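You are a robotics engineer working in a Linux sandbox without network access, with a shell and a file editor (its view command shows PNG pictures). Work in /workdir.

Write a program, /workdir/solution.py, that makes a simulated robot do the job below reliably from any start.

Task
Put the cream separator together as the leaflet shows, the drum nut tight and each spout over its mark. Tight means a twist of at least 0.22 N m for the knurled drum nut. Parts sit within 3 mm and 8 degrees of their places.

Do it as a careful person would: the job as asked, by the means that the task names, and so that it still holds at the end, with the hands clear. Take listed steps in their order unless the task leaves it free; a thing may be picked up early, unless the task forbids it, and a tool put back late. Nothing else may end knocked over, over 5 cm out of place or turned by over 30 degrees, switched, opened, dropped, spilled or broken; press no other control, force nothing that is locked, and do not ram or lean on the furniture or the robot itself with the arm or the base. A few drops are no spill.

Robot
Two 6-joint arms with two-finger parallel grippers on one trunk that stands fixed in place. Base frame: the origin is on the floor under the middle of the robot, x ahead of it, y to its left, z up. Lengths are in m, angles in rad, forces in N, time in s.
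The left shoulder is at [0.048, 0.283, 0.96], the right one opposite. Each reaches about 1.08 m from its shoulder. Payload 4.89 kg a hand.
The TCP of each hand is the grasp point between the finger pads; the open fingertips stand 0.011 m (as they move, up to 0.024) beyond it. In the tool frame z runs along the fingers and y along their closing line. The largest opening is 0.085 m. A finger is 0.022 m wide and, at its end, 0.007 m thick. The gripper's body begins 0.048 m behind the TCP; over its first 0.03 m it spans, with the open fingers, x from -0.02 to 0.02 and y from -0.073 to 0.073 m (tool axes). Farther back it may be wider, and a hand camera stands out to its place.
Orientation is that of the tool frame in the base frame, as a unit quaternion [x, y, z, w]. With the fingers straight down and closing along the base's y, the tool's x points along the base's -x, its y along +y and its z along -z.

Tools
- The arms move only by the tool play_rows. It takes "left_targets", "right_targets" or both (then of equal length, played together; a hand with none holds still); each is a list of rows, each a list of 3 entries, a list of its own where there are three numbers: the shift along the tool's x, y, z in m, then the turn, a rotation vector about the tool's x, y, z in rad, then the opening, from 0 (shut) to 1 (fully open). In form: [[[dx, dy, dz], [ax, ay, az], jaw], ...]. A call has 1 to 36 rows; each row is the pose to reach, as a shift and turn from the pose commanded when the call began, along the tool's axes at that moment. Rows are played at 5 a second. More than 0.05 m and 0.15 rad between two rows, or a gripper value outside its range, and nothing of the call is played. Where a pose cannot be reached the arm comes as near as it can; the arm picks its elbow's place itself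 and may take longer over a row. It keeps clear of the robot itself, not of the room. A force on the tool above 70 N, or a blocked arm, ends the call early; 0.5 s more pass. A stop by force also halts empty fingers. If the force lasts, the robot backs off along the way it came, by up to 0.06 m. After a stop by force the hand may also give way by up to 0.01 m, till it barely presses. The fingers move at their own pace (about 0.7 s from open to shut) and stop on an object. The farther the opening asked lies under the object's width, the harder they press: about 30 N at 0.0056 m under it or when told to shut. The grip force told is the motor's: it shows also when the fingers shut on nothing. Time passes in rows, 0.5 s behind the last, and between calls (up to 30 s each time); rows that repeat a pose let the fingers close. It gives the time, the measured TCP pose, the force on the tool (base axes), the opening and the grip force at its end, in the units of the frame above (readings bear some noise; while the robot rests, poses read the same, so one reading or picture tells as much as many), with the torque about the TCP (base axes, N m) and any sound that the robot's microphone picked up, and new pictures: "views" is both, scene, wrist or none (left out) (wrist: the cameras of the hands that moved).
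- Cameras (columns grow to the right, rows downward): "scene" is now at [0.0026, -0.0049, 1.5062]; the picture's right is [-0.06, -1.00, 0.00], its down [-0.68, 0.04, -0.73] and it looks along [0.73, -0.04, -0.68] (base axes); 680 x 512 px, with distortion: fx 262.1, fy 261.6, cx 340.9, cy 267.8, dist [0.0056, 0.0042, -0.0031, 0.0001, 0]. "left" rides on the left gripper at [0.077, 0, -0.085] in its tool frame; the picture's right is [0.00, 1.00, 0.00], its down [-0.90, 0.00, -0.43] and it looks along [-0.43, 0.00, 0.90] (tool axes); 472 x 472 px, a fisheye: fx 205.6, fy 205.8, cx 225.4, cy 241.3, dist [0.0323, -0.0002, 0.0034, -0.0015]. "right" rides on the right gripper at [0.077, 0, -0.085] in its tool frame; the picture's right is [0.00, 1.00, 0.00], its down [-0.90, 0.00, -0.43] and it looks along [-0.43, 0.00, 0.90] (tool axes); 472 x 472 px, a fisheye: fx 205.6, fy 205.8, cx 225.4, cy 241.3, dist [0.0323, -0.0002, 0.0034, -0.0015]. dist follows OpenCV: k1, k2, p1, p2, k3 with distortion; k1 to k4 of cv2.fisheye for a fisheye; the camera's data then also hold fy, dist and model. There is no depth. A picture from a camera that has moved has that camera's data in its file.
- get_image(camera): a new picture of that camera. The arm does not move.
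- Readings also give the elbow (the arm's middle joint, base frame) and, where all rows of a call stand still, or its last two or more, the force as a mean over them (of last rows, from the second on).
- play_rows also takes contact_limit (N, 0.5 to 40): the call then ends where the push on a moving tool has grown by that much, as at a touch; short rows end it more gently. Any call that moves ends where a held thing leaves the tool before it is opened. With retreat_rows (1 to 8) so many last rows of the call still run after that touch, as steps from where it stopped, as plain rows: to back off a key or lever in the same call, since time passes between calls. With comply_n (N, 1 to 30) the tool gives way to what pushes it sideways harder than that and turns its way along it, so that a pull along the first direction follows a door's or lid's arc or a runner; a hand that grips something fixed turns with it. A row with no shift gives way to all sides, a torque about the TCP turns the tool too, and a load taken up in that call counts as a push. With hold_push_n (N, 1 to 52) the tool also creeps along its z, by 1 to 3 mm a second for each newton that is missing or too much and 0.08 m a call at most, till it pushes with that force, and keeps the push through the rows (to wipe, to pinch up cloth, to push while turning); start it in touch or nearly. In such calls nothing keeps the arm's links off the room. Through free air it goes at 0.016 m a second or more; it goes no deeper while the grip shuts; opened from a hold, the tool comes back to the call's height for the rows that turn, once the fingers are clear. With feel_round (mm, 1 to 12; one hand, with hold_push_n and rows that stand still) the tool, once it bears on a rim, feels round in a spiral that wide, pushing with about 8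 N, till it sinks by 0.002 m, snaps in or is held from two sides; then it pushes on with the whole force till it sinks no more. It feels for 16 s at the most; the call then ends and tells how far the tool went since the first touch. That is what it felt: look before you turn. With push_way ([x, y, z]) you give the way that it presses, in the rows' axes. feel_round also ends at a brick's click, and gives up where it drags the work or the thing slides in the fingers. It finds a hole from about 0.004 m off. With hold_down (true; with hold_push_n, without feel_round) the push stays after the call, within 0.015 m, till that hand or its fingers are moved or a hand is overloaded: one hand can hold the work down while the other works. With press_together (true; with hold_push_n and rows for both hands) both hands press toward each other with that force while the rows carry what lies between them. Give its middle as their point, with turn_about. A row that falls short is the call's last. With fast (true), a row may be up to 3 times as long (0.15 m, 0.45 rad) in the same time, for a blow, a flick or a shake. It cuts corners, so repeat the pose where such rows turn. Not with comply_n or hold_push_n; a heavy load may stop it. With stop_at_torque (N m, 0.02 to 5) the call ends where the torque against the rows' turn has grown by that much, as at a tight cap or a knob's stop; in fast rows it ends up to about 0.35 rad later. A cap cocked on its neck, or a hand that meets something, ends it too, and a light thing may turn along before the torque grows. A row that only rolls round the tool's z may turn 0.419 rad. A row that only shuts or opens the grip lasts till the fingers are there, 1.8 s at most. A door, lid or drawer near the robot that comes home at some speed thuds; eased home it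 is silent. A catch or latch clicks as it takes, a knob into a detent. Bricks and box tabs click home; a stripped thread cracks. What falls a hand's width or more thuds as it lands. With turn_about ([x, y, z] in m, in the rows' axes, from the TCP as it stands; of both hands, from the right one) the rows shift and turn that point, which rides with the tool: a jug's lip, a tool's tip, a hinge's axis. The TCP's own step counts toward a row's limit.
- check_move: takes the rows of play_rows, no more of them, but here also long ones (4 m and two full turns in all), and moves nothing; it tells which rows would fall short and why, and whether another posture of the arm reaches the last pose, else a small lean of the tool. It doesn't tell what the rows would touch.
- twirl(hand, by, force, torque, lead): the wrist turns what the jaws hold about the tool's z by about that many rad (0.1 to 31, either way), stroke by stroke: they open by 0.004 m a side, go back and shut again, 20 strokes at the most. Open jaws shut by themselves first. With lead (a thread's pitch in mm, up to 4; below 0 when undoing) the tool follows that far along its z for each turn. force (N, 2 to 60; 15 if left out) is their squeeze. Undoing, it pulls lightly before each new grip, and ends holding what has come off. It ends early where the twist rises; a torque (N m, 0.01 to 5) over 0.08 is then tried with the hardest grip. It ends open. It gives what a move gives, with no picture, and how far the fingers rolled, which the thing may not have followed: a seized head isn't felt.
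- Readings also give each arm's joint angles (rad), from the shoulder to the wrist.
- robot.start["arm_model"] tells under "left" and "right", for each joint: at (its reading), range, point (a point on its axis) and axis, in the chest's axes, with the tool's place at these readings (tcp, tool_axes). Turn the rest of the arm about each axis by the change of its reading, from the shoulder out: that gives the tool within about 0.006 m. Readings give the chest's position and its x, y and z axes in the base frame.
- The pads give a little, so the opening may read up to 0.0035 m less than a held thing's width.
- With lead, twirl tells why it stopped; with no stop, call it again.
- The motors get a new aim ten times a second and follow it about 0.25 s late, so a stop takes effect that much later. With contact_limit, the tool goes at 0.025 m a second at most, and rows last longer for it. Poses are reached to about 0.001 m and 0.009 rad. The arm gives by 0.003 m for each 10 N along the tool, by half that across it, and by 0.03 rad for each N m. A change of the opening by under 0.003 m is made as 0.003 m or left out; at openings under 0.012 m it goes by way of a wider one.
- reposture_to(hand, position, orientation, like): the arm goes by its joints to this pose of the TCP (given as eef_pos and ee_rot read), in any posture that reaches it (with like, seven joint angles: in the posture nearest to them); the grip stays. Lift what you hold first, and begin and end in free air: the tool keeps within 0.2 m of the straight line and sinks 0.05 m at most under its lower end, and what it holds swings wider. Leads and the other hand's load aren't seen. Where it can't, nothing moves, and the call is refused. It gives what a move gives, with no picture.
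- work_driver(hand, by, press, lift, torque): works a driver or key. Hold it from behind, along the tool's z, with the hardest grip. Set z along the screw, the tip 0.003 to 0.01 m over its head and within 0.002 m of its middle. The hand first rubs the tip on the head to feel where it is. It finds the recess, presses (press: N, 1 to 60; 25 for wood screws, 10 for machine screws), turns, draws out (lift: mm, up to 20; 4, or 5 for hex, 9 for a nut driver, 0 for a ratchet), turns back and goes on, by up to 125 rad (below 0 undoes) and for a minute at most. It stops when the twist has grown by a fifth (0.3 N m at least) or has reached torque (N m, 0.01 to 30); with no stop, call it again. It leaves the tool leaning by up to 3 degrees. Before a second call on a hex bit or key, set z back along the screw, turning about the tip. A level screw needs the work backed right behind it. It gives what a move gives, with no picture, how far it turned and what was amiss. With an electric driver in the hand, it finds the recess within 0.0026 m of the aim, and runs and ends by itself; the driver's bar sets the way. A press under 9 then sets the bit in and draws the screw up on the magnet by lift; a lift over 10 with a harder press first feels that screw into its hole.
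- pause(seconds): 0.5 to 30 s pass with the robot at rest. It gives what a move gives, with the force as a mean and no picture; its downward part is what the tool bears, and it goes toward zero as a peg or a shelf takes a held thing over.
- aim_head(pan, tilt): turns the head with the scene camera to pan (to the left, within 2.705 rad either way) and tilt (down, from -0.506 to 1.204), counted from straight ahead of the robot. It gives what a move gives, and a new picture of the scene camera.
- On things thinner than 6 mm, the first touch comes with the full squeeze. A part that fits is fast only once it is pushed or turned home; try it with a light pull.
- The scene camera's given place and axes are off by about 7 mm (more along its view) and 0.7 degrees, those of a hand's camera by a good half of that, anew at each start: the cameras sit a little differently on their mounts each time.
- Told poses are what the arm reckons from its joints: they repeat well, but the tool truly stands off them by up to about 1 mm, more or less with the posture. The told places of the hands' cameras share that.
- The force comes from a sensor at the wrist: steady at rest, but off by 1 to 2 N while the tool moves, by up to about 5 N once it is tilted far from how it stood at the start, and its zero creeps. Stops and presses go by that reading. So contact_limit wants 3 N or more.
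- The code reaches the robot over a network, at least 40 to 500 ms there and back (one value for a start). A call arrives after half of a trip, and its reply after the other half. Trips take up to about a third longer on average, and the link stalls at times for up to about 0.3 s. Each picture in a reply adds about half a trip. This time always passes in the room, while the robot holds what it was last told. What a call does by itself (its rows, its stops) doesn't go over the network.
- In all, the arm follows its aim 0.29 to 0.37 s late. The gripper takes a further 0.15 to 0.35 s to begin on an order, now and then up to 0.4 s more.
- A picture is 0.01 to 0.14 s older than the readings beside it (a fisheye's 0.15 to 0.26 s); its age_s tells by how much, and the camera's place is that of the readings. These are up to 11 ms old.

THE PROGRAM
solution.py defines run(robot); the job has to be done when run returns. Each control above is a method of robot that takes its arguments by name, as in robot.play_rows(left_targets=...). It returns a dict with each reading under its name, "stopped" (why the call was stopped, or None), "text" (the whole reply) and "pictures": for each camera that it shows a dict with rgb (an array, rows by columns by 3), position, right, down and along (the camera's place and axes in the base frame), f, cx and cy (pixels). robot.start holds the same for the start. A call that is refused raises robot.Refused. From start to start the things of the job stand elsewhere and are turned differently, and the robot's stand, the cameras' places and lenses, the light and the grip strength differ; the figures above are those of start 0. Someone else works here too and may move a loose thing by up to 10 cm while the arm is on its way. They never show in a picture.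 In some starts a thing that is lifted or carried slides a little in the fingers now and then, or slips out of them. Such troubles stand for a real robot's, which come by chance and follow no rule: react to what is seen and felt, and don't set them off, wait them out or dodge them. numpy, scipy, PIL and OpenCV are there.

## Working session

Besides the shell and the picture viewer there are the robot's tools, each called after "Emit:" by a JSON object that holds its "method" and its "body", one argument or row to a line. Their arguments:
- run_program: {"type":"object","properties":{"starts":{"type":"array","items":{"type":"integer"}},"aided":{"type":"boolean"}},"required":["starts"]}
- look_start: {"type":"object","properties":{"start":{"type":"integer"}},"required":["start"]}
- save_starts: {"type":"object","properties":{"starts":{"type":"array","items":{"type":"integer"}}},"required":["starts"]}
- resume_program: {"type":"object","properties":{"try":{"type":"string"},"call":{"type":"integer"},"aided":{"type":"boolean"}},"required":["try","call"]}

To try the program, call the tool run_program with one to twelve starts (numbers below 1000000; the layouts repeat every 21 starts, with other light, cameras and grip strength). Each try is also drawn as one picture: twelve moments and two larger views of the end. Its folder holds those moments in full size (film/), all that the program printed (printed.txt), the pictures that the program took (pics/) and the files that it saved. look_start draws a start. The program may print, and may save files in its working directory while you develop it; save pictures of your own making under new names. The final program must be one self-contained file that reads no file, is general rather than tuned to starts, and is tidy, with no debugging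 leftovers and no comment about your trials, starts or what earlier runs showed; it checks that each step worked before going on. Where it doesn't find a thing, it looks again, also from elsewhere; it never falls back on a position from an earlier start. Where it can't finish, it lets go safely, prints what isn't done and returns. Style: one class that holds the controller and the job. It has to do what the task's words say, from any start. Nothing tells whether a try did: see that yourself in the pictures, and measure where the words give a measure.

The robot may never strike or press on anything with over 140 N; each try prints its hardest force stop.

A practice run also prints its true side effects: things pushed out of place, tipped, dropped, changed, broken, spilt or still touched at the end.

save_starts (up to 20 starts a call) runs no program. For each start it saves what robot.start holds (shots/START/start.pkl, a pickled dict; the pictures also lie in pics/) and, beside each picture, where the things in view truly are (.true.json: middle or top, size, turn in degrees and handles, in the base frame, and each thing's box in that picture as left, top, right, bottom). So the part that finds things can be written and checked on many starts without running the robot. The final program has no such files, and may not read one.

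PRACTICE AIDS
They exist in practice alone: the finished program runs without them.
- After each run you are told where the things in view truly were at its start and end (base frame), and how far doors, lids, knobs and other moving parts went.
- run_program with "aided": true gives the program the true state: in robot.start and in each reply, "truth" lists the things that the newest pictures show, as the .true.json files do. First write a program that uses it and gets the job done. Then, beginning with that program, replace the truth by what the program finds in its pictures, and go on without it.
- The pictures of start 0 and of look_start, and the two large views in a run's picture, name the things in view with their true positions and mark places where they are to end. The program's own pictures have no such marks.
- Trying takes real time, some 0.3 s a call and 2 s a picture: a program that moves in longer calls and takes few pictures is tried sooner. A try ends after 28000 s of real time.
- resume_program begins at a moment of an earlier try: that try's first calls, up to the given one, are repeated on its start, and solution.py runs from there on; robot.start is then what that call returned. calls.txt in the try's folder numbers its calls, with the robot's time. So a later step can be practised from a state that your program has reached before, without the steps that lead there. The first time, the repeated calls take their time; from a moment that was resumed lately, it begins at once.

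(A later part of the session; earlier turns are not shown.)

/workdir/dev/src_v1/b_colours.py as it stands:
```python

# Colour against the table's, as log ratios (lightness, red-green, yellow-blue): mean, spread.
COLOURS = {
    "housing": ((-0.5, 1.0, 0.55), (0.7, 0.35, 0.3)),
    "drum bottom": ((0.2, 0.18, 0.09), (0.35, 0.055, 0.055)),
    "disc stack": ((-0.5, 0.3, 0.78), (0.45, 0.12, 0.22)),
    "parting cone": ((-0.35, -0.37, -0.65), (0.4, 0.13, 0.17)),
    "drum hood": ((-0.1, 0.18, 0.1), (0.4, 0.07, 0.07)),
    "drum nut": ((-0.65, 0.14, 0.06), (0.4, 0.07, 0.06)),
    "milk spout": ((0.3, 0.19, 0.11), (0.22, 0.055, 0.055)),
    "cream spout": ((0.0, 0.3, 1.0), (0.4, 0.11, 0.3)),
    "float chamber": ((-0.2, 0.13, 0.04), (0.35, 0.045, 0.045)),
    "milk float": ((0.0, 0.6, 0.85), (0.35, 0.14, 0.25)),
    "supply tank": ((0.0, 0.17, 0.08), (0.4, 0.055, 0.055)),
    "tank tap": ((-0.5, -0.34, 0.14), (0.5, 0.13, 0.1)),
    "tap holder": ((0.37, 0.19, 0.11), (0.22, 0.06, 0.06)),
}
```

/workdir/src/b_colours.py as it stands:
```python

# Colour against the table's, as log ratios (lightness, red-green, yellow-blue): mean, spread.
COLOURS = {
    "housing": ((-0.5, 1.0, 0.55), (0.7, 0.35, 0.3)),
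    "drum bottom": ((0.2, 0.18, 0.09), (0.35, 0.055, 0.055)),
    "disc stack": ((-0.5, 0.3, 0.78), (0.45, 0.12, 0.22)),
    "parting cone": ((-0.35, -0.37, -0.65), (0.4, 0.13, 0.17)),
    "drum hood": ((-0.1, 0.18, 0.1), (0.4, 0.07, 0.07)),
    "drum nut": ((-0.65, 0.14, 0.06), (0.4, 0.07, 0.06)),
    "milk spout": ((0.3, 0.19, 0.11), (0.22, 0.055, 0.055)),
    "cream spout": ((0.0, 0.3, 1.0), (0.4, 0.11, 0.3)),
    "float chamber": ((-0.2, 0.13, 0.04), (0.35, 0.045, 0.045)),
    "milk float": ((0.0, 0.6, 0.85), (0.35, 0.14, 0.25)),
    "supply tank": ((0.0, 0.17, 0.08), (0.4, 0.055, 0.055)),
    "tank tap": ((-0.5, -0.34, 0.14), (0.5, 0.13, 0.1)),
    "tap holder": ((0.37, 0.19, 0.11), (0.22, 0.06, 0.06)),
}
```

```bash
cd /workdir; ls; ls src dev; wc -l src/* dev/*.py; cat dev/build.sh
```

```text
__pycache__
dev
pics
runs
shots
solution.py
src
start0
dev:
__pycache__
base.py
build.sh
bundle.py
cal0.pkl
cal0.py
cal1.py
cal6.pkl
cal_tmp.pkl
debug.py
ed.py
explore1.py
explore2.py
final.py
fit.py
geo.py
heat.py
lg.py
plan_all.py
sheet.py
src_v1
t1.py
t2.py
t3.py
t4.py
t5.py
t6.py
truth.py
under.pkl
vis.py

src:
a_head.py
b_colours.py
b_job.py
c_funcs.py
d_kin.py
e_class.py
    59 src/a_head.py
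    17 src/b_colours.py
    37 src/b_job.py
   673 src/c_funcs.py
   207 src/d_kin.py
   575 src/e_class.py
    47 dev/base.py
    42 dev/bundle.py
    28 dev/cal0.py
    35 dev/cal1.py
   102 dev/debug.py
    12 dev/ed.py
    34 dev/explore1.py
    24 dev/explore2.py
  1298 dev/final.py
    24 dev/fit.py
    44 dev/geo.py
    35 dev/heat.py
    34 dev/lg.py
    46 dev/plan_all.py
     8 dev/sheet.py
    27 dev/t1.py
    19 dev/t2.py
    10 dev/t3.py
    11 dev/t4.py
    16 dev/t5.py
    12 dev/t6.py
    11 dev/truth.py
    22 dev/vis.py
  3509 total
#!/bin/bash
cd /workdir
cat src/a_head.py src/b_colours.py src/b_job.py src/c_funcs.py src/d_kin.py src/e_class.py > dev/final.py
if [ "$1" = final ]; then cp dev/final.py solution.py; else cat dev/final.py dev/debug.py $1 > solution.py; fi
python -m py_compile solution.py && wc -l solution.py
```

```bash
cd /workdir; cat src/a_head.py; cat src/b_job.py; head -c 1500 src/b_colours.py
```

```text
"""Puts the cream separator together in the order of its leaflet.

Every part is a solid of revolution (the spouts also have a channel). Its outline serves
to find it in the pictures, to measure how it sits in the fingers and to plan paths.
Poses are 4 x 4 matrices in the base frame; a part's origin is the middle of its foot.
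"""
from collections import namedtuple
from itertools import product
from types import SimpleNamespace

import cv2
import numpy as np
from scipy.optimize import least_squares
from scipy.spatial import ConvexHull, cKDTree
from scipy.spatial.transform import Rotation

MM = 0.001
TABLE = 0.74
UP = np.array([0.0, 0.0, 1.0])
HANDS = ("left", "right")
SIDE = {"left": 1, "right": -1}

# The arm: base axis, shoulder height, links, sideways offset, wrist offset, wrist to TCP.
BASE_X, BASE_Y, SHOULDER = 0.06, 0.42, 0.96
UPPER_ARM, FOREARM, ARM_OFFSET, WRIST_OFFSET, TOOL_LENGTH = 0.425, 0.392, 0.134, 0.1, 0.242
FULL_OPENING, SPARE_OPENING = 0.085, 0.014
CAMERA_PLACE, CAMERA_PITCH = (0.077, 0.0, -0.085), 0.4428

# Outlines as (radius, height) in mm, from the top's middle outward, down and back under.
SPOUT_RIM = [(53.3, 12.7), (53.3, 28.8), (55.8, 29), (57, 22), (62.2, 22), (62.1, 0), (58.7, 0),
             (57.6, 7.3), (54, 9.3)]
OUTLINES = {
    "housing": [(0, 95.3), (4.3, 95.3), (6.2, 91.4), (5.8, 76.3), (10.1, 76.3), (10, 71),
                (53.3, 71), (53.2, 107.1), (55.3, 106.7), (56.9, 100.2), (62, 100), (62, 59),
                (76, 8), (75.7, 0), (0, 0)],
    "drum bottom": [(0, 78), (5, 78), (5.9, 76), (5.9, 64.5), (8.7, 64.2), (10, 58), (10, 6.2),
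                    (42.7, 6.2), (43.7, 12.7), (46.1, 13), (45.3, 0), (6.5, 0), (6.5, 20), (0, 20)],
    "disc stack": [(10.3, 48.2), (14, 47.1), (13.9, 35.3), (32.9, 14.1), (32.8, 0), (10.8, 0)],
    "parting cone": [(10.3, 36.2), (17.3, 35.3), (17.3, 23.5), (37.1, 1.4), (34.5, 0),
                     (13.7, 23.4), (10.4, 23.4)],
    "drum hood": [(10.3, 60.1), (21.1, 59.3), (21.1, 41.7), (42, 17.9), (41.8, 0), (39, 0),
                  (38.5, 15), (17.5, 39.5), (10.5, 39.5)],
    "drum nut": [(6, 14), (18, 13), (17.8, 0), (6.2, 0)],
    "milk spout": [(25.3, 25.8)] + SPOUT_RIM + [(25.7, 23.3)],
    "cream spout": [(22.5, 25.8)] + SPOUT_RIM + [(23, 23.1)],
    "float chamber": [(0, 17.3), (25.7, 17.3), (26.6, 31), (29.1, 31.1), (28.8, 17.2),
                      (53.3, 17.3), (53.2, 41), (55.6, 40.9), (57, 34), (62, 34), (62, 0),
                      (58.3, 0), (57.5, 7), (53.3, 7), (53.3, 14), (0, 14)],
    "milk float": [(0, 22.6), (6.9, 22.4), (6.8, 10.7), (24.5, 8.5), (24.5, 1.6), (23, 0), (0, 0)],
    "supply tank": [(0, 14.3), (7.4, 14.3), (7.5, 40), (9.7, 40), (9.9, 14.3), (59.6, 14.3),
                    (75, 40), (80.7, 82), (85.4, 82), (81, 43), (74, 26), (62, 13), (62, 0),
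                    (58.5, 0), (57.5, 7), (53.3, 7), (53.3, 11), (0, 11)],
    "tank tap": [(0, 90), (11, 90), (12.9, 88), (12.9, 74), (5.7, 72), (5.6, 2), (4.4, 0), (0, 0)],
    "tap holder": [(6.7, 32), (11, 32), (11, 9), (26, 6), (26, 0), (0, 0), (0, 4), (6.7, 4)],
}
# A spout's channel runs along the part's x: (distance, top, bottom) at its ends, half width.
CHANNEL, CHANNEL_HALF_WIDTH = ((61, 20, 7), (133, 14.5, 1)), 11
LABEL_RADIUS, LABEL_HALF_ANGLE = 0.063, np.radians(17)
LEAFLET_WIDTH, LEAFLET_HEIGHT = 0.42, 0.31

# The leaflet's steps: each part with the height in mm of its foot when it is seated.
STEPS = {
    "drum bottom": 76, "disc stack": 82, "parting cone": 97, "drum hood": 82, "drum nut": 142,
    "milk spout": 100, "cream spout": 122, "float chamber": 144, "milk float": 161,
    "supply tank": 178, "tank tap": 192,
}
# The nut: the twist to give it (N m), its thread's pitch and its foot's height on the stud (mm).
NUT_TWIST, NUT_PITCH, NUT_START = 0.33, 1.7, 152.5

# A way to hold a part, in mm and degrees: the width, the height of the grip point, the least and the
# greatest lean against the part's axis, the greatest lean with which it can be seated, the height of
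# the surface under the fingertips, the distance from the axis and whether it closes along that radius.
Hold = namedtuple("Hold", "width height leans seating floor offset radial",
                  defaults=(-1, -99, 0, False))
SPOUT_HOLDS = [Hold(22, 12, (0, 24), 24, 2, 79), Hold(40, 18, (0, 40), -1, 4, 42, True),
               Hold(22, 10, (32, 180), offset=105)]
HOLDS = {
    "drum bottom": [Hold(20, 46, (0, 128), 32)],
    "disc stack": [Hold(28, 42.5, (0, 104), 40, 32), Hold(66, 7, (48, 180))],
    "parting cone": [Hold(33, 31, (0, 104), 40, 21.5), Hold(74, 2, (48, 180))],
    "drum hood": [Hold(42, 50, (0, 112), 40, 40), Hold(3, 7, (128, 180), offset=40.4, radial=True)],
    "drum nut": [Hold(36, 9, (0, 48), 0, 1.5), Hold(36, 7, (56, 120))],
    "milk spout": SPOUT_HOLDS,
    "cream spout": SPOUT_HOLDS,
    "float chamber": [Hold(58, 25.5, (0, 48), 24, 18.5), Hold(4, 1, (128, 180), offset=60, radial=True)],
    "milk float": [Hold(14, 18, (0, 104), 32, 11), Hold(49, 5, (40, 180))],
    "supply tank": [Hold(19.5, 26, (0, 24), 24, 16), Hold(4, 1, (128, 180), offset=60, radial=True)],
    "tank tap": [Hold(26, 80, (0, 120), 72), Hold(11.3, 55, (48, 120), 72)],
}

# Evidence from which a find is clear, or at least likely; sideways offsets in mm to try at a seat.
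CLEAR, LIKELY = 0.37, 0.27
ATTEMPTS = 12
SEAT_TRIES = [(0, 0, 0), (0, 0, 0), (1.2, 0, 0), (-1.2, 0, 0), (0, 1.2, 0), (0, -1.2, 0)]
# How far a part may have shifted (m) and turned (rad) between the pads, along the tool's axes.
SLIDE_SPREAD = (0.003, 0.0007, 0.003, 0.007, 0.05, 0.007)

# Colour against the table's, as log ratios (lightness, red-green, yellow-blue): mean, spread.
COLOURS = {
    "housing": ((-0.5, 1.0, 0.55), (0.7, 0.35, 0.3)),
    "drum bottom": ((0.2, 0.18, 0.09), (0.35, 0.055, 0.055)),
    "disc stack": ((-0.5, 0.3, 0.78), (0.45, 0.12, 0.22)),
    "parting cone": ((-0.35, -0.37, -0.65), (0.4, 0.13, 0.17)),
    "drum hood": ((-0.1, 0.18, 0.1), (0.4, 0.07, 0.07)),
    "drum nut": ((-0.65, 0.14, 0.06), (0.4, 0.07, 0.06)),
    "milk spout": ((0.3, 0.19, 0.11), (0.22, 0.055, 0.055)),
    "cream spout": ((0.0, 0.3, 1.0), (0.4, 0.11, 0.3)),
    "float chamber": ((-0.2, 0.13, 0.04), (0.35, 0.045, 0.045)),
    "milk float": ((0.0, 0.6, 0.85), (0.35, 0.14, 0.25)),
    "supply tank": ((0.0, 0.17, 0.08), (0.4, 0.055, 0.055)),
    "tank tap": ((-0.5, -0.34, 0.14), (0.5, 0.13, 0.1)),
    "tap holder": ((0.37, 0.19, 0.11), (0.22, 0.06, 0.06)),
}
```

```bash
cd /workdir; cat src/c_funcs.py | sed -n 1,340p
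```

```text
class StepFailed(Exception):
    """A step cannot be done or did not come out as it should."""


def pose_of(position=(0, 0, 0), yaw=0.0, pitch=0.0, roll=0.0):
    pose = np.eye(4)
    pose[:3, :3] = Rotation.from_euler("ZYX", [yaw, pitch, roll]).as_matrix()
    pose[:3, 3] = position
    return pose


def nudge(change):
    """The pose for a shift and a rotation vector, or a stack of poses for a stack of them."""
    change = np.asarray(change, float)
    poses = shifted(np.eye(4), change[..., :3])
    turns = Rotation.from_rotvec(change[..., 3:6].reshape(-1, 3)).as_matrix()
    poses[..., :3, :3] = turns.reshape(change.shape[:-1] + (3, 3))
    return poses


def change_between(start, end):
    """Shift and rotation vector from one pose to another, along the first one's axes."""
    step = np.linalg.inv(start) @ end
    return np.r_[step[:3, 3], Rotation.from_matrix(step[:3, :3]).as_rotvec()]


def shifted(pose, shift):
    """Poses moved along the base's axes; either argument may be a stack."""
    addition = np.zeros(np.shape(shift)[:-1] + (4, 4))
    addition[..., :3, 3] = shift
    return pose + addition


def transform(poses, points):
    return points @ np.swapaxes(poses[..., :3, :3], -1, -2) + poses[..., None, :3, 3]


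def unit(vectors):
    return vectors / (np.linalg.norm(vectors, axis=-1, keepdims=True) + 1e-12)


def some(rows, count):
    """That many rows, evenly picked."""
    return rows[np.linspace(0, len(rows) - 1, count).astype(int)]


def wrap(angle):
    return (angle + np.pi) % (2 * np.pi) - np.pi


def yaw_of(pose):
    return np.arctan2(pose[1, 0], pose[0, 0])


def tilt_of(pose):
    return np.arccos(np.clip(pose[2, 2], -1, 1))


PADS = pose_of(0.012 * UP)
FLIP = np.diag([-1.0, 1.0, -1.0, 1.0])
CAMERA_MOUNT = pose_of(CAMERA_PLACE, pitch=-CAMERA_PITCH) @ pose_of(yaw=np.pi / 2)


def tool_pose(position, yaw=0.0, lean=0.0):
    """Fingers down, leaning toward the heading yaw; the camera is behind them."""
    return pose_of(position, yaw, -lean) @ FLIP


def fingertip(opening):
    """How far the fingertips stand beyond the TCP."""
    return 0.0243 - 0.05715 * (1 - np.sqrt(1 - (opening / 0.1143 - 0.096) ** 2))


def ring(radius, height, count):
    """Points round a circle, with their outward and their tangent directions."""
    angle = (np.arange(count) + 0.5) * 2 * np.pi / count
    outward = np.column_stack([np.cos(angle), np.sin(angle), 0 * angle])
    return radius * outward + height * UP, outward, np.cross(UP, outward)


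def sight_table(outline, points):
    """For each point, whether the part's own body lets it be seen, by elevation and azimuth."""
    solid = np.zeros((480, 400), np.uint8)
    cv2.fillPoly(solid, [np.round(outline * 4000 + (0, 8)).astype(np.int32)], 1)
    solid = cv2.erode(np.hstack([solid[:, ::-1], solid]), np.ones((3, 3), np.uint8))[:, 400:]
    elevation, azimuth = np.meshgrid((np.arange(18) + 0.5) * np.pi / 18 - np.pi / 2,
                                     (np.arange(32) + 0.5) * np.pi / 16 - np.pi, indexing="ij")
    rays = np.stack([np.cos(elevation) * np.cos(azimuth), np.cos(elevation) * np.sin(azimuth),
                     np.sin(elevation)], -1).astype(np.float32)
    hidden = np.zeros((len(points), 18, 32), bool)
    size = np.hypot(2 * outline[:, 0].max(), outline[:, 1].max())
    for distance in np.r_[np.arange(1.5, 12, 1.5) * MM, np.arange(12 * MM, size, 2.5 * MM)]:
        at = (points.astype(np.float32)[:, None, None] + np.float32(distance) * rays) * 4000
        hidden |= solid[np.clip(at[..., 2] + 8.5, 0, 479).astype(int),
                        np.clip(np.hypot(at[..., 0], at[..., 1]) + 0.5, 0, 399).astype(int)] > 0
    return ~hidden


def resting_tilts(outline):
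    """The tilts at which a part rests on the table, each with the tilt up to which it falls back."""
    section = np.zeros((480, 400), np.uint8)
    cv2.fillPoly(section, [np.round(outline * 4000).astype(np.int32)], 1)
    middle = np.average(np.arange(480), weights=section @ np.arange(400)) / 4000
    tilts = np.radians(np.arange(0, 180.1, 0.5))
    height = (np.outer(np.sin(tilts), outline[:, 0])
              - np.outer(np.cos(tilts), outline[:, 1] - middle)).max(1)
    turns = np.diff(np.sign(np.r_[-1, np.diff(height), 1]))
    return list(zip(tilts[turns > 0], np.r_[tilts[turns < 0], np.pi]))


def build_model(name):
    """Edge samples, colour samples and a cloud of surface points of a part, in its own frame.

    An edge sample with a normal lies on a smooth wall and shows only where that is seen edge-on.
    """
    outline = np.array(OUTLINES[name], float) * MM
    edges, faces, cloud = [], [], []
    for before, start, end in zip(np.roll(outline, 1, 0), outline, np.roll(outline, -1, 0)):
        length = np.linalg.norm(end - start)
        along = (end - start) / length
        if start[0] > 0 and along @ unit(start - before) < 0.9:
            points, _, tangent = ring(*start, int(np.clip(start[0] * 1200, 20, 48)))
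            edges.append(np.hstack([points, tangent, 0 * points]))
        if max(start[0], end[0]) == 0:
            continue
        count = int(np.ceil(length / 0.005))
        for share in np.arange(count) / count:
            radius, height = start + share * (end - start)
            cloud.append(ring(radius, height, int(radius * 1300) + 1)[0])
        count = int(length / 0.008)
        for share in (np.arange(count) + 0.5) / max(count, 1):
            radius, height = start + share * (end - start)
            points, outward, _ = ring(radius, height, 18)
            normal = -along[1] * outward + along[0] * UP
            if along[1] < -0.5:
                edges.append(np.hstack([points, along[0] * outward + along[1] * UP, normal]))
            points, outward, _ = ring(radius, height, 8)
            faces.append(np.hstack([points, -along[1] * outward + along[0] * UP]))
    if "spout" in name:
        ends = np.array(CHANNEL) * MM
        for share in np.linspace(0.08, 0.96, 12):
            x, top, bottom = ends[0] + share * (ends[1] - ends[0])
            faces.append([[x, 0, bottom + 2 * MM, *UP]])
            for y in np.array([-1, 1]) * CHANNEL_HALF_WIDTH * MM:
                edges.append([[x, y, top, 1, 0, 0, 0, 0, 0]])
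                cloud.append([[x, y, top], [x, y, bottom]])
    edges, faces, cloud = np.vstack(edges), np.vstack(faces), np.vstack(cloud)
    return SimpleNamespace(name=name, edges=edges, faces=faces, cloud=cloud,
                           edge_sight=sight_table(outline, edges[:, :3]),
                           face_sight=sight_table(outline, faces[:, :3]),
                           radius=outline[:, 0].max(), height=outline[:, 1].max(),
                           rests=resting_tilts(outline))


def altered(original, **changes):
    return SimpleNamespace(**{**vars(original), **changes})


def reduced(model, edges, faces):
    """The model with only the chosen edge and colour samples."""
    return altered(model, edges=model.edges[edges], edge_sight=model.edge_sight[edges],
                   faces=model.faces[faces], face_sight=model.face_sight[faces])


def ring_and_channel(model):
    """A model split into its round body and what stands out from that."""
    edges, faces = (np.hypot(*samples[:, :2].T) > model.radius + 2 * MM
                    for samples in (model.edges, model.faces))
    return reduced(model, ~edges, ~faces), reduced(model, edges, faces)


def laid_down(model, poses):
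    """The poses moved to where the part lies on the table with its middle over the origin."""
    poses = shifted(poses, -(poses @ (0, 0, model.height / 2, 1))[..., :3])
    return shifted(poses, (TABLE - transform(poses, model.cloud)[..., 2].min(-1))[..., None] * UP)


def project(view, points):
    """Pixels of points in the base frame, and their distances from the camera."""
    local = (points - view.camera[:3, 3]) @ view.camera[:3, :3]
    flat = np.hypot(local[..., 0], local[..., 1]) + 1e-9
    if view.fisheye:
        angle = np.arctan2(flat, local[..., 2])
        radial = angle * np.polyval(np.r_[view.dist[::-1], 1], angle ** 2)
    else:
        slope = flat / np.maximum(local[..., 2], 1e-3)
        radial = slope * np.polyval([view.dist[1], view.dist[0], 1], slope ** 2)
    pixels = local[..., :2] * (radial / flat)[..., None] * view.focal + view.centre
    return pixels, np.hypot(flat, local[..., 2])


def sample(image, pixels, method=cv2.INTER_LINEAR):
    """The image's values at pixels given in an array of any shape."""
    flat = pixels.reshape(-1, 2).astype(np.float32)
    grid = np.zeros((len(flat) // 1024 + 1, 1024, 2), np.float32)
    grid.reshape(-1, 2)[:len(flat)] = flat
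    values = cv2.remap(image, grid, None, method).reshape((-1,) + image.shape[2:])
    return values[:len(flat)].reshape(pixels.shape[:-1] + image.shape[2:])


def hand_depth(view, opening):
    """For each pixel of a hand's camera, how far it sees before the hand or the lens rim ends it."""
    rows, columns = np.mgrid[:view.rgb.shape[0], :view.rgb.shape[1]]
    flat = (np.dstack([columns, rows]) - view.centre) / view.focal
    radial = np.linalg.norm(flat, axis=2, keepdims=True) + 1e-9
    angle = radial / (1 + view.dist[0] * radial ** 2)
    mount = np.linalg.inv(view.tool) @ view.camera
    rays = np.dstack([flat / radial * np.sin(angle), np.cos(angle)]) @ mount[:3, :3].T
    inverse = (1 / (rays + 1e-9)).astype(np.float32)
    half, tip = opening / 2, fingertip(opening)
    boxes = [((-0.04, -0.075, -0.12), (0.04, 0.075, -0.058))]
    for side in (-1, 1):
        for width, inner, outer, top, bottom in (
                (0.0125, half - 0.0015, half + 0.009, tip - 0.04, tip + 0.0015),
                (0.01, half, half + 0.016, tip - 0.04, tip - 0.005),
                (0.017, half - 0.003, half + 0.035, tip - 0.06, tip - 0.035),
                (0.021, min(half, half / 2 + 0.002), 0.075, -0.07, tip - 0.048)):
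            low, high = sorted((side * inner, side * outer))
            boxes.append(((-width, low, top), (width, high, bottom)))
    depth = np.where(radial[..., 0] < 1.11, 9, 0).astype(np.float32)
    for corners in boxes:
        first, second = ((corner - mount[:3, 3]).astype(np.float32) * inverse for corner in corners)
        enter, leave = np.minimum(first, second).max(2), np.maximum(first, second).min(2)
        depth = np.where((enter < leave) & (enter > 0), np.minimum(depth, enter), depth)
    return depth


def tint(rgb, table):
    """Colours against the table's, as log ratios: lightness, red-green, yellow-blue."""
    red, green, blue = np.moveaxis(np.log((rgb + 8) / (table + 8)), -1, 0)
    return np.stack([(red + green + blue) / 3, red - green, (red + green) / 2 - blue], -1)


def make_view(picture, tool=None, mount=None, opening=0.0, table=None):
    """A picture with its camera's pose, its edge directions and its colours against the table.

    table is the table's colour in an earlier picture of the same camera.
    """
    view = SimpleNamespace(
        rgb=picture["rgb"].astype(np.float32), tool=tool, fisheye=picture["model"] == "fisheye",
        dist=np.array(picture["dist"]), focal=np.array([picture["f"], picture["fy"]]),
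        centre=np.array([picture["cx"], picture["cy"]]), camera=np.eye(4))
    if tool is None:
        view.camera[:3] = np.column_stack(
            [picture[key] for key in ("right", "down", "along", "position")])
        view.depth = np.full(view.rgb.shape[:2], 9, np.float32)
    else:
        view.camera = tool @ mount
        view.depth = hand_depth(view, opening)
    smooth = cv2.GaussianBlur(view.rgb, (0, 0), 0.7)
    spots = np.mgrid[0.62:1.05:0.015, -0.5:0.5:0.015, TABLE:TABLE + 1].reshape(3, -1).T
    pixels, distance = project(view, spots)
    colours = sample(smooth, pixels)[sample(view.depth, pixels, cv2.INTER_NEAREST) > distance]
    if table is not None:
        alike = (np.abs(tint(colours, table)) < (0.4, 0.07, 0.07)).all(1)
        colours = np.vstack([colours[alike], np.tile(table, (60, 1))])
    view.table = np.median(colours, 0)
    view.colour = tint(smooth, view.table)
    view.tone = np.sqrt((smooth + 4) / (view.table.mean() + 4))
    across, down = (cv2.Sobel(view.tone, cv2.CV_32F, *order) / 8 for order in ((1, 0), (0, 1)))
    doubled = np.dstack([(across ** 2 - down ** 2).sum(2), (2 * across * down).sum(2)])
    view.edges = doubled / (np.linalg.norm(doubled, axis=2, keepdims=True) + 0.035 ** 2)
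    return view


def in_sight(view, poses, samples, sight):
    """Pixels of a model's samples, whether they can be seen, and the cosine to their normals."""
    pixels, distance = project(view, transform(poses, samples[:, :3]))
    eye = ((view.camera[:3, 3] - poses[..., :3, 3])[..., None, :] @ poses[..., :3, :3])
    ray = unit(eye - samples[:, :3])
    elevation = np.minimum((np.arcsin(ray[..., 2]) / np.pi + 0.5) * 18, 17).astype(int)
    azimuth = ((np.arctan2(ray[..., 1], ray[..., 0]) / np.pi + 1) * 16).astype(int) % 32
    own = sight[np.arange(len(samples)), elevation, azimuth]
    free = sample(view.depth, pixels, cv2.INTER_NEAREST) > distance
    return pixels, own, free, (ray * samples[:, -3:]).sum(-1)


def visible_edges(view, model, poses):
    """Pixels and directions of the edge samples, which face the camera and which are unhidden."""
    pixels, own, free, facing = in_sight(view, poses, model.edges, model.edge_sight)
    ahead, _ = project(view, transform(poses, model.edges[:, :3] + MM * model.edges[:, 3:6]))
    own = own & (np.abs(facing) < 0.18)
    return pixels, unit(ahead - pixels), own, own & free


def colour_match(name, colours):
    mean, spread = np.array(COLOURS[name])
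    return np.exp(-0.5 * (((colours - mean) / spread) ** 2).sum(-1) / 3)


def edge_match(edges, pixels, direction):
    """Near 1 where a picture has an edge in that direction, near -1 where it has one across it."""
    found = sample(edges, pixels)
    x, y = direction[..., 0], direction[..., 1]
    return found[..., 0] * (y * y - x * x) - found[..., 1] * 2 * x * y


def edge_evidence(view, model, poses):
    """How well a picture shows a part's edges at each pose (up to 1), and their share in view."""
    pixels, direction, own, seen = visible_edges(view, model, poses)
    edges = (edge_match(view.edges, pixels, direction) * seen).sum(-1) / (seen.sum(-1) + 3)
    return edges, seen.sum(-1) / (own.sum(-1) + 1)


def evidence(view, model, poses):
    """How well a picture shows a part's edges and colour at each of the poses (0 to 1)."""
    edges, share = edge_evidence(view, model, poses)
    pixels, facing, free, cosine = in_sight(view, poses, model.faces, model.face_sight)
    weight = facing * free * np.maximum(cosine, 0)
    colour = (colour_match(model.name, sample(view.colour, pixels)) * weight).sum(-1)
    return np.maximum(edges, 0) * colour / (weight.sum(-1) + 0.1) * np.minimum(share / 0.6, 1)


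def nearest_edges(view, model, pose, reach):
    """For the part's edge samples: indices, the picture's nearest edges, their normals, weights."""
    pixels, direction, _, seen = visible_edges(view, model, pose)
    index = np.flatnonzero(seen)
    pixels, direction = pixels[index], direction[index]
    normal = direction[:, ::-1] * (1, -1)
    offsets = np.arange(-reach - 0.5, reach + 0.51, 0.125)
    line = pixels[:, None] + offsets[:, None] * normal[:, None]
    tone = sum(sample(view.tone, line + step * direction[:, None], cv2.INTER_CUBIC)
               for step in (-0.7, 0.7)) / 2
    slope, offsets = np.linalg.norm(tone[:, 8:] - tone[:, :-8], axis=2), offsets[4:-4]
    peak = np.zeros_like(slope)
    peak[:, 1:-1] = slope[:, 1:-1] * (slope[:, 1:-1] >= np.maximum(slope[:, 2:], slope[:, :-2]))
    best = (peak * np.exp(-(offsets / reach) ** 2)).argmax(1)
    strength = peak[np.arange(len(best)), best]
    weight = np.clip((strength - 0.025) / 0.1, 0, 1)
    return index, pixels + offsets[best][:, None] * normal, normal, np.sqrt(weight)


def fit_edges(sightings, spread, reaches=(2.5, 1.5, 1.0)):
    """The unknowns that lay models on the pictures' edges.

    sightings(unknowns) lists (view, model, pose); spread is how far off zero they may be.
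    """
    spread = np.asarray(spread, float)
```

```bash
cd /workdir; cat src/c_funcs.py | sed -n 341,680p
```

```text
    scaled = np.zeros(len(spread))

    def misfit(values, matches):
        errors = [((project(view, transform(pose, model.edges[index, :3]))[0] - pixels)
                   * normal).sum(1) * weight
                  for (view, model, pose), (index, pixels, normal, weight)
                  in zip(sightings(values * spread), matches)]
        errors = np.concatenate(errors) / 0.4
        return np.r_[errors / (1 + errors ** 2) ** 0.25, 1.5 * values]

    for reach in reaches:
        matches = [nearest_edges(*sighting, reach) for sighting in sightings(scaled * spread)]
        scaled = least_squares(misfit, scaled, args=(matches,), max_nfev=6).x
    return scaled * spread


def poses_round(pose, span, step, heights=(0,)):
    """The pose shifted over a square grid."""
    line = np.arange(-span, span + step / 2, step)
    shifts = np.stack(np.meshgrid(line, line, heights), -1).reshape(-1, 3)
    return shifted(pose, shifts)


def support(views, model, poses):
    """The evidence of several pictures: mostly the best one's, a little the second's."""
    scores = np.sort([evidence(view, model, poses) for view in views], axis=0)[::-1]
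    return scores[0] if len(views) == 1 else 0.7 * scores[0] + 0.3 * scores[1]


def scores_of(views, model, poses):
    return np.concatenate([support(views, model, poses[first:first + 400])
                           for first in range(0, len(poses), 400)])


def best_pose(views, model, poses):
    scores = scores_of(views, model, poses)
    return poses[scores.argmax()], scores.max()


def fit_mount(views, mount, model, housing):
    """The camera's true mount and the housing's pose, from pictures of it all round."""
    middle = np.array([0, 0, model.height, 1])
    sighted = []
    for view in views:
        pose, _ = best_pose([view], model, poses_round(housing, 0.015, 0.003))
        pose, _ = best_pose([view], model, poses_round(pose, 0.003, MM, np.arange(-3, 4) * 0.003))
        sighted.append(np.linalg.inv(view.camera) @ pose @ middle)
    spread = np.r_[0.003, 0.003, 0.005, [0.006] * 3, 0.02, 0.02]

    def misfit(change):
        place = shifted(housing, [*change[6:], 0]) @ middle
        errors = [(np.linalg.inv(view.tool @ mount @ nudge(change)) @ place - seen)[:3]
                  / (0.0005, 0.0005, 0.0015) for view, seen in zip(views, sighted)]
        return np.r_[np.concatenate(errors), change / spread]

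    rough = least_squares(misfit, np.zeros(8), loss="soft_l1", x_scale=spread).x

    def sightings(change):
        for view in views:
            view.camera = view.tool @ mount @ nudge(rough + change)
            yield view, model, shifted(housing, [*(rough + change)[6:], 0])

    change = fit_edges(sightings, spread / 2, (1.5, 1.0, 1.0))
    return mount @ nudge(rough + change), list(sightings(change))[0][2]


def turned(pose, yaws, pivot=None):
    """The pose turned by each of the angles about the vertical through pivot, or its own origin."""
    centre = shifted(np.eye(4), pose[:3, 3] if pivot is None else pivot)
    return spun(centre, yaws) @ np.linalg.inv(centre) @ pose


def spun(pose, yaws):
    """The pose turned about the part's own axis by each of the angles."""
    return pose @ nudge(np.outer(yaws, (0, 0, 0, 0, 0, 1)))


def all_round(degrees):
    return np.radians(np.arange(0, 360, degrees))


def aim_channel(views, model, pose):
    """The part's pose, turned so that its channel, if it has one, lies where the pictures show it."""
    _, channel = ring_and_channel(model)
    return best_pose(views, channel, spun(pose, all_round(0.75)))[0] if len(channel.edges) else pose


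def find_mark(views, housing, name):
    """The direction from the housing's axis to a spout's label, and how well the label shows."""
    angles = np.radians(np.arange(0, 360, 0.5))
    outward = np.column_stack([np.cos(angles), np.sin(angles), 0 * angles])
    wall = transform(housing, LABEL_RADIUS * outward + np.arange(0.076, 0.098, 0.002)[:, None, None] * UP)
    total, weights = 0, 1e-3
    for view in views:
        pixels, distance = project(view, wall)
        facing = (unit(view.camera[:3, 3] - wall) * outward).sum(-1)
        weight = np.maximum(facing - 0.15, 0) * (sample(view.depth, pixels, cv2.INTER_NEAREST) > distance)
        _, red, yellow = np.moveaxis(sample(view.colour, pixels), -1, 0)
        label = (red < 0.55) & ((yellow > 0.5) == (name == "cream spout"))
        total, weights = total + (label * weight).sum(0), weights + weight.sum(0)
    off = np.abs(wrap(angles - angles[:, None])) / LABEL_HALF_ANGLE
    inside, beside = off < 1, (off >= 1) & (off < 1.4)
    score = (inside / inside.sum(1) - beside / beside.sum(1)) @ (total / weights)
    return angles[score.argmax()], score.max()


def find_leaflet(view):
    """Points on an upright wall over the leaflet's foot, where paper follows on bare table."""
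    spots = np.moveaxis(np.mgrid[0.9:1.4:0.005, -0.6:0.6:0.005, TABLE:TABLE + 1][..., 0], 0, -1)
    colours = sample(view.colour, project(view, spots)[0])
    paper = ((colours[..., 0] > 0.05) & (colours[..., 1] > 0.1)).astype(np.float32)
    width = int(LEAFLET_WIDTH / 0.005)
    pattern = np.full((24, width + 16), -2, np.float32)
    pattern[8:, 8:-8] = 1
    score = cv2.matchTemplate(paper, pattern, cv2.TM_CCORR)
    row, column = np.unravel_index(score.argmax(), score.shape)
    wall = np.mgrid[-0.015:0, -0.015:LEAFLET_WIDTH + 0.02:0.01, 0:LEAFLET_HEIGHT:0.01]
    return spots[row + 8, column + 8] + wall.reshape(3, -1).T


def table_spots(step=0.004):
    """A grid of points at the table's height, as far as the arms can reach."""
    return np.moveaxis(np.mgrid[0.45:1.25:step, -0.85:0.85:step, TABLE:TABLE + 1][..., 0], 0, -1)


def find_table(view):
    """The corners of the table's top, as far as the arms can reach."""
    spots = table_spots()
    bare = (np.abs(sample(view.colour, project(view, spots)[0])) < (0.5, 0.06, 0.06)).all(-1)
    bare = cv2.morphologyEx(bare.astype(np.uint8), cv2.MORPH_OPEN, np.ones((7, 7)))
    _, patches = cv2.connectedComponents(bare)
    return ConvexHull(spots[patches == np.bincount(patches[bare > 0]).argmax(), :2]).equations


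def inset(table, points):
    """How far inside the table's edge the points lie."""
    return -(points[..., :2] @ table[:, :2].T + table[:, 2]).max(-1)


def relief_of(points):
    """A map of how high above the table these surface points reach."""
    relief = np.zeros((700, 500), np.float32)
    columns, rows = np.round((points[:, :2] + (0, 1.05)) / 0.003).astype(int).T
    np.maximum.at(relief, (rows.clip(0, 699), columns.clip(0, 499)), points[:, 2] - TABLE)
    return cv2.morphologyEx(relief, cv2.MORPH_CLOSE, np.ones((3, 3)))


def height_over(relief, points):
    ground = sample(relief, (points[..., :2] + (0, 1.05)) / 0.003, cv2.INTER_NEAREST)
    return points[..., 2] - TABLE - ground


def hidden_by(view, points):
    """The view with all that lies behind these surface points marked as out of sight."""
    pixels, distance = project(view, points)
    depth = np.full_like(view.depth, 9)
    columns, rows = np.round(pixels).astype(int).clip(0, len(depth) - 1).T
    np.minimum.at(depth, (rows, columns), distance + 0.008)
    depth = cv2.morphologyEx(depth, cv2.MORPH_OPEN, np.ones((7, 7)))
    return altered(view, depth=np.minimum(view.depth, depth))


def presence(views, name, points):
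    """How well the pictures agree that there is the part's colour, not the table's, at the points."""
    total, count = 0, 0.3
    for view in views:
        pixels, distance = project(view, points)
        colours = sample(view.colour, pixels)
        seen = sample(view.depth, pixels, cv2.INTER_NEAREST) > distance
        foreign = 1 - np.exp(-0.5 * ((colours[..., 1:] / 0.06) ** 2).sum(-1))
        total, count = total + colour_match(name, colours) * foreign * seen, count + seen
    return total / count


def likelihood_map(views, model, spots, ground):
    """For a grid of spots, how likely the part is to lie there, on the table or on the ground given."""
    likely = np.max([presence(views, model.name, spots + (base + height)[..., None] * UP)
                     for base in (ground, 0 * ground) for height in (0.006, 0.015, 0.03)
                     if height < max(model.height, 0.016)], 0)
    return cv2.GaussianBlur(likely, (0, 0), 0.4 * model.radius / 0.004)


def refine(views, model, pose):
    """The exact pose of a part that rests near the given pose."""
    views = [view for view in views if edge_evidence(view, model, pose)[1] > 0.2]
    pivot = (pose @ (0, 0, model.height / 2, 1))[:3]
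    has_heading = "spout" in model.name or abs(pose[2, 2]) < 0.99

    def moved(change):
        return shifted(turned(pose, change[2:], pivot)[0], (*change[:2], 0))

    if not views:
        return pose
    return moved(fit_edges(lambda change: [(view, model, moved(change)) for view in views],
                           (0.004, 0.004, 0.1 if has_heading else 1e-6)))


def search(views, model, spots):
    """The best pose for a part that stands upright at any of the spots, and its evidence."""
    above = altered(views[0], camera=pose_of((0.01, 0, 3), roll=np.pi))
    _, seen, _, facing = in_sight(above, np.eye(4), model.faces, model.face_sight)
    faces = some(model.faces[seen * facing >= 0.4 * (seen * facing).max(), :3], 10)
    edges = some(model.edges[visible_edges(above, model, np.eye(4))[2]], 30)
    rough, best = [blurred(view) for view in views], np.zeros(len(spots))
    for view in rough:
        pixels, distance = project(view, spots[:, None] + faces)
        free = sample(view.depth, pixels, cv2.INTER_NEAREST) > distance
        colour = colour_match(model.name, sample(view.colour, pixels)) * free
        colour = colour.sum(1) / np.maximum(free.sum(1), 6)
        keep = np.flatnonzero(colour > 0.25)
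        pixels, ahead = (project(view, spots[keep, None] + edges[:, :3] + step * edges[:, 3:6])[0]
                         for step in (0, MM))
        agree = edge_match(view.edges, pixels, unit(ahead - pixels)).mean(1)
        best[keep] = np.maximum(best[keep], colour[keep] * agree)
    poses, found = shifted(np.eye(4), spots[np.argsort(-best)[:400]]), []
    for pose in poses[np.argsort(-scores_of(rough, model, poses))[:2]]:
        pose, _ = best_pose(views, model, poses_round(pose, 0.003, MM))
        pose = refine(views, model, aim_channel(views, model, pose))
        found.append((pose, support(views, model, pose)))
    return max(found, key=lambda entry: entry[1])


def agreement(views, model, poses):
    """The evidence that all the pictures but the worst one give for each pose."""
    return np.concatenate([
        np.sort([evidence(view, model, batch) for view in views], axis=0)[1:].mean(0)
        for batch in np.array_split(poses, len(poses) // 1000 + 1)])


def scattered(views, model, centre, relief, random, count=30000):
    """Random poses near centre, where the part's colour shows: at rest, or dropped on what is there."""
    spots = table_spots()
    weights = likelihood_map(views, model, spots, -height_over(relief, spots)) ** 3 + 1e-9
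    weights *= np.hypot(*np.moveaxis(spots - centre, -1, 0)[:2]) < 0.18
    places = random.choice(spots.reshape(-1, 3), count, p=weights.ravel() / weights.sum())
    resting = random.random(count) < 0.4
    tilts = np.where(resting, random.choice(np.array(model.rests)[:, 0], count),
                     np.pi * random.random(count) ** 1.5)
    poses = shifted(np.eye(4), places + random.normal(size=(count, 3)) * (0.002, 0.002, 0))
    poses[:, :3, :3] = Rotation.from_euler(
        "ZY", np.column_stack([random.uniform(0, 2 * np.pi, count), tilts])).as_matrix()
    poses = shifted(poses, -poses[:, :3, 2] * model.height / 2)
    points = transform(poses, some(model.edges, 100)[:, :3])
    heights = np.where(resting[:, None], points[..., 2] - TABLE, height_over(relief, points))
    return shifted(poses, -heights.min(1)[:, None] * UP)


def fit_freely(views, model, pose):
    """The pose near the given one, shifted and tilted any way, that fits the pictures best."""
    change = fit_edges(lambda values: [(view, model, pose @ nudge(values)) for view in views],
                       (0.003, 0.003, 0.003, 0.06, 0.06, 0.03))
    return pose @ nudge(change)


def locate(views, model, centre, relief, guesses, random):
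    """The best pose for a part that lies near centre in any way at all, and its evidence.

    Many random poses climb toward better evidence in ever sharper pictures; the poorer drop out.
    """
    body, _ = ring_and_channel(model)
    coarse = reduced(body, *(random.permutation(len(samples))[:count]
                             for samples, count in ((body.edges, 110), (body.faces, 30))))
    poses = np.concatenate([scattered(views, body, centre, relief, random), guesses])
    middle = pose_of(model.height / 2 * UP)
    scores = agreement([blurred(view, 3) for view in views], coarse, poses)
    for count, step in ((300, 1), (150, 0.8), (80, 0.6), (40, 0.45), (24, 0.3), (16, 0.2)):
        steps = random.normal(size=(count, 40, 6)) * step * (0.004, 0.004, 0.004, 0.15, 0.15, 0)
        steps[:, 0] = 0
        poses = poses[np.argsort(-scores)[:count], None] @ middle @ nudge(steps) @ np.linalg.inv(middle)
        scores = agreement([blurred(view, 3 * step) for view in views], coarse, poses.reshape(-1, 4, 4))
        scores = scores.reshape(count, -1)
        poses, scores = poses[np.arange(count), scores.argmax(1)], scores.max(1)
    poses = np.concatenate([poses[np.argsort(-scores)[:6]],
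                            guesses[agreement(views, body, guesses).argmax(), None]])
    poses = np.array([fit_freely(views, model, aim_channel(views, model, pose)) for pose in poses])
    scores = agreement(views, model, poses)
    return poses[scores.argmax()], scores.max()


def side_view(housing, yaw):
    """The tool's pose from which its camera looks along the heading yaw at the housing's wall."""
    tool = tool_pose(housing[:3, 3] + 0.1 * UP, yaw, 0.4)
    camera = tool @ CAMERA_MOUNT
    return shifted(tool, tool[:3, 3] - camera[:3, 3] - 0.26 * camera[:3, 2])


def blurred(view, width=1.2):
    """The view with its edges smeared out, for searches in coarse steps."""
    return altered(view, edges=(1 + 0.4 * width) * cv2.GaussianBlur(view.edges, (0, 0), width))


def as_seen(view, model, pose):
    """The model with only the edges that this picture shows, each laid exactly on the picture's."""
    index, pixels, normal, weight = nearest_edges(view, model, pose, 1.5)
    model = reduced(model, index, slice(None))
    points, eye = model.edges[:, :3], (np.linalg.inv(pose) @ view.camera)[:3, 3]
    across = MM * unit(np.cross(points - eye, model.edges[:, 3:6]))
    here, beside = (project(view, transform(pose, points + step * across))[0] for step in (0, 1))
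    points += across * (((pixels - here) * normal).sum(1) / ((beside - here) * normal).sum(1))[:, None]
    return reduced(model, weight > 0.4, slice(None))


def fit_pose(view, model, pose, frame, spread):
    """The pose near the given one that fits the picture best, and the evidence of its edges.

    spread tells how far it may shift and turn along the axes of frame.
    """
    local = np.linalg.inv(frame) @ pose
    change = fit_edges(lambda values: [(view, model, frame @ nudge(values) @ local)], spread)
    pose = frame @ nudge(change) @ local
    return pose, edge_evidence(view, model, pose)[0]


def fit_slides(view, model, pose, pads):
    """Fits for a held part that may have slid or swung far between the pads."""
    slides = nudge([[1.5 * MM * x, 0, 1.5 * MM * z, 0, 0.04 * pitch, 0]
                    for x, z, pitch in product(range(-5, 6), range(-3, 9), range(-8, 9))])
    poses, rough = pads @ slides @ np.linalg.inv(pads) @ pose, blurred(view)
    scores = np.concatenate([edge_evidence(rough, model, batch)[0]
                             for batch in np.array_split(poses, 8)])
    return [fit_pose(view, model, start, pads, SLIDE_SPREAD)
            for start in poses[np.argsort(-scores)[:8]]]


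def levelled(model, pose):
    """The same pose with the part's y level where its shape allows, and stood up if it nearly stands."""
    if model.name == "drum nut" and pose[2, 2] < 0:
        pose = pose @ pose_of(model.height * UP, pitch=np.pi)
    if tilt_of(pose) < 0.12 and abs(pose[2, 3] - TABLE) < 0.005:
        return pose_of((*pose[:2, 3], TABLE), yaw_of(pose))
    if "spout" in model.name:
        return pose
    return pose_of(pose[:3, 3], np.arctan2(pose[1, 2], pose[0, 2]), tilt_of(pose))
```

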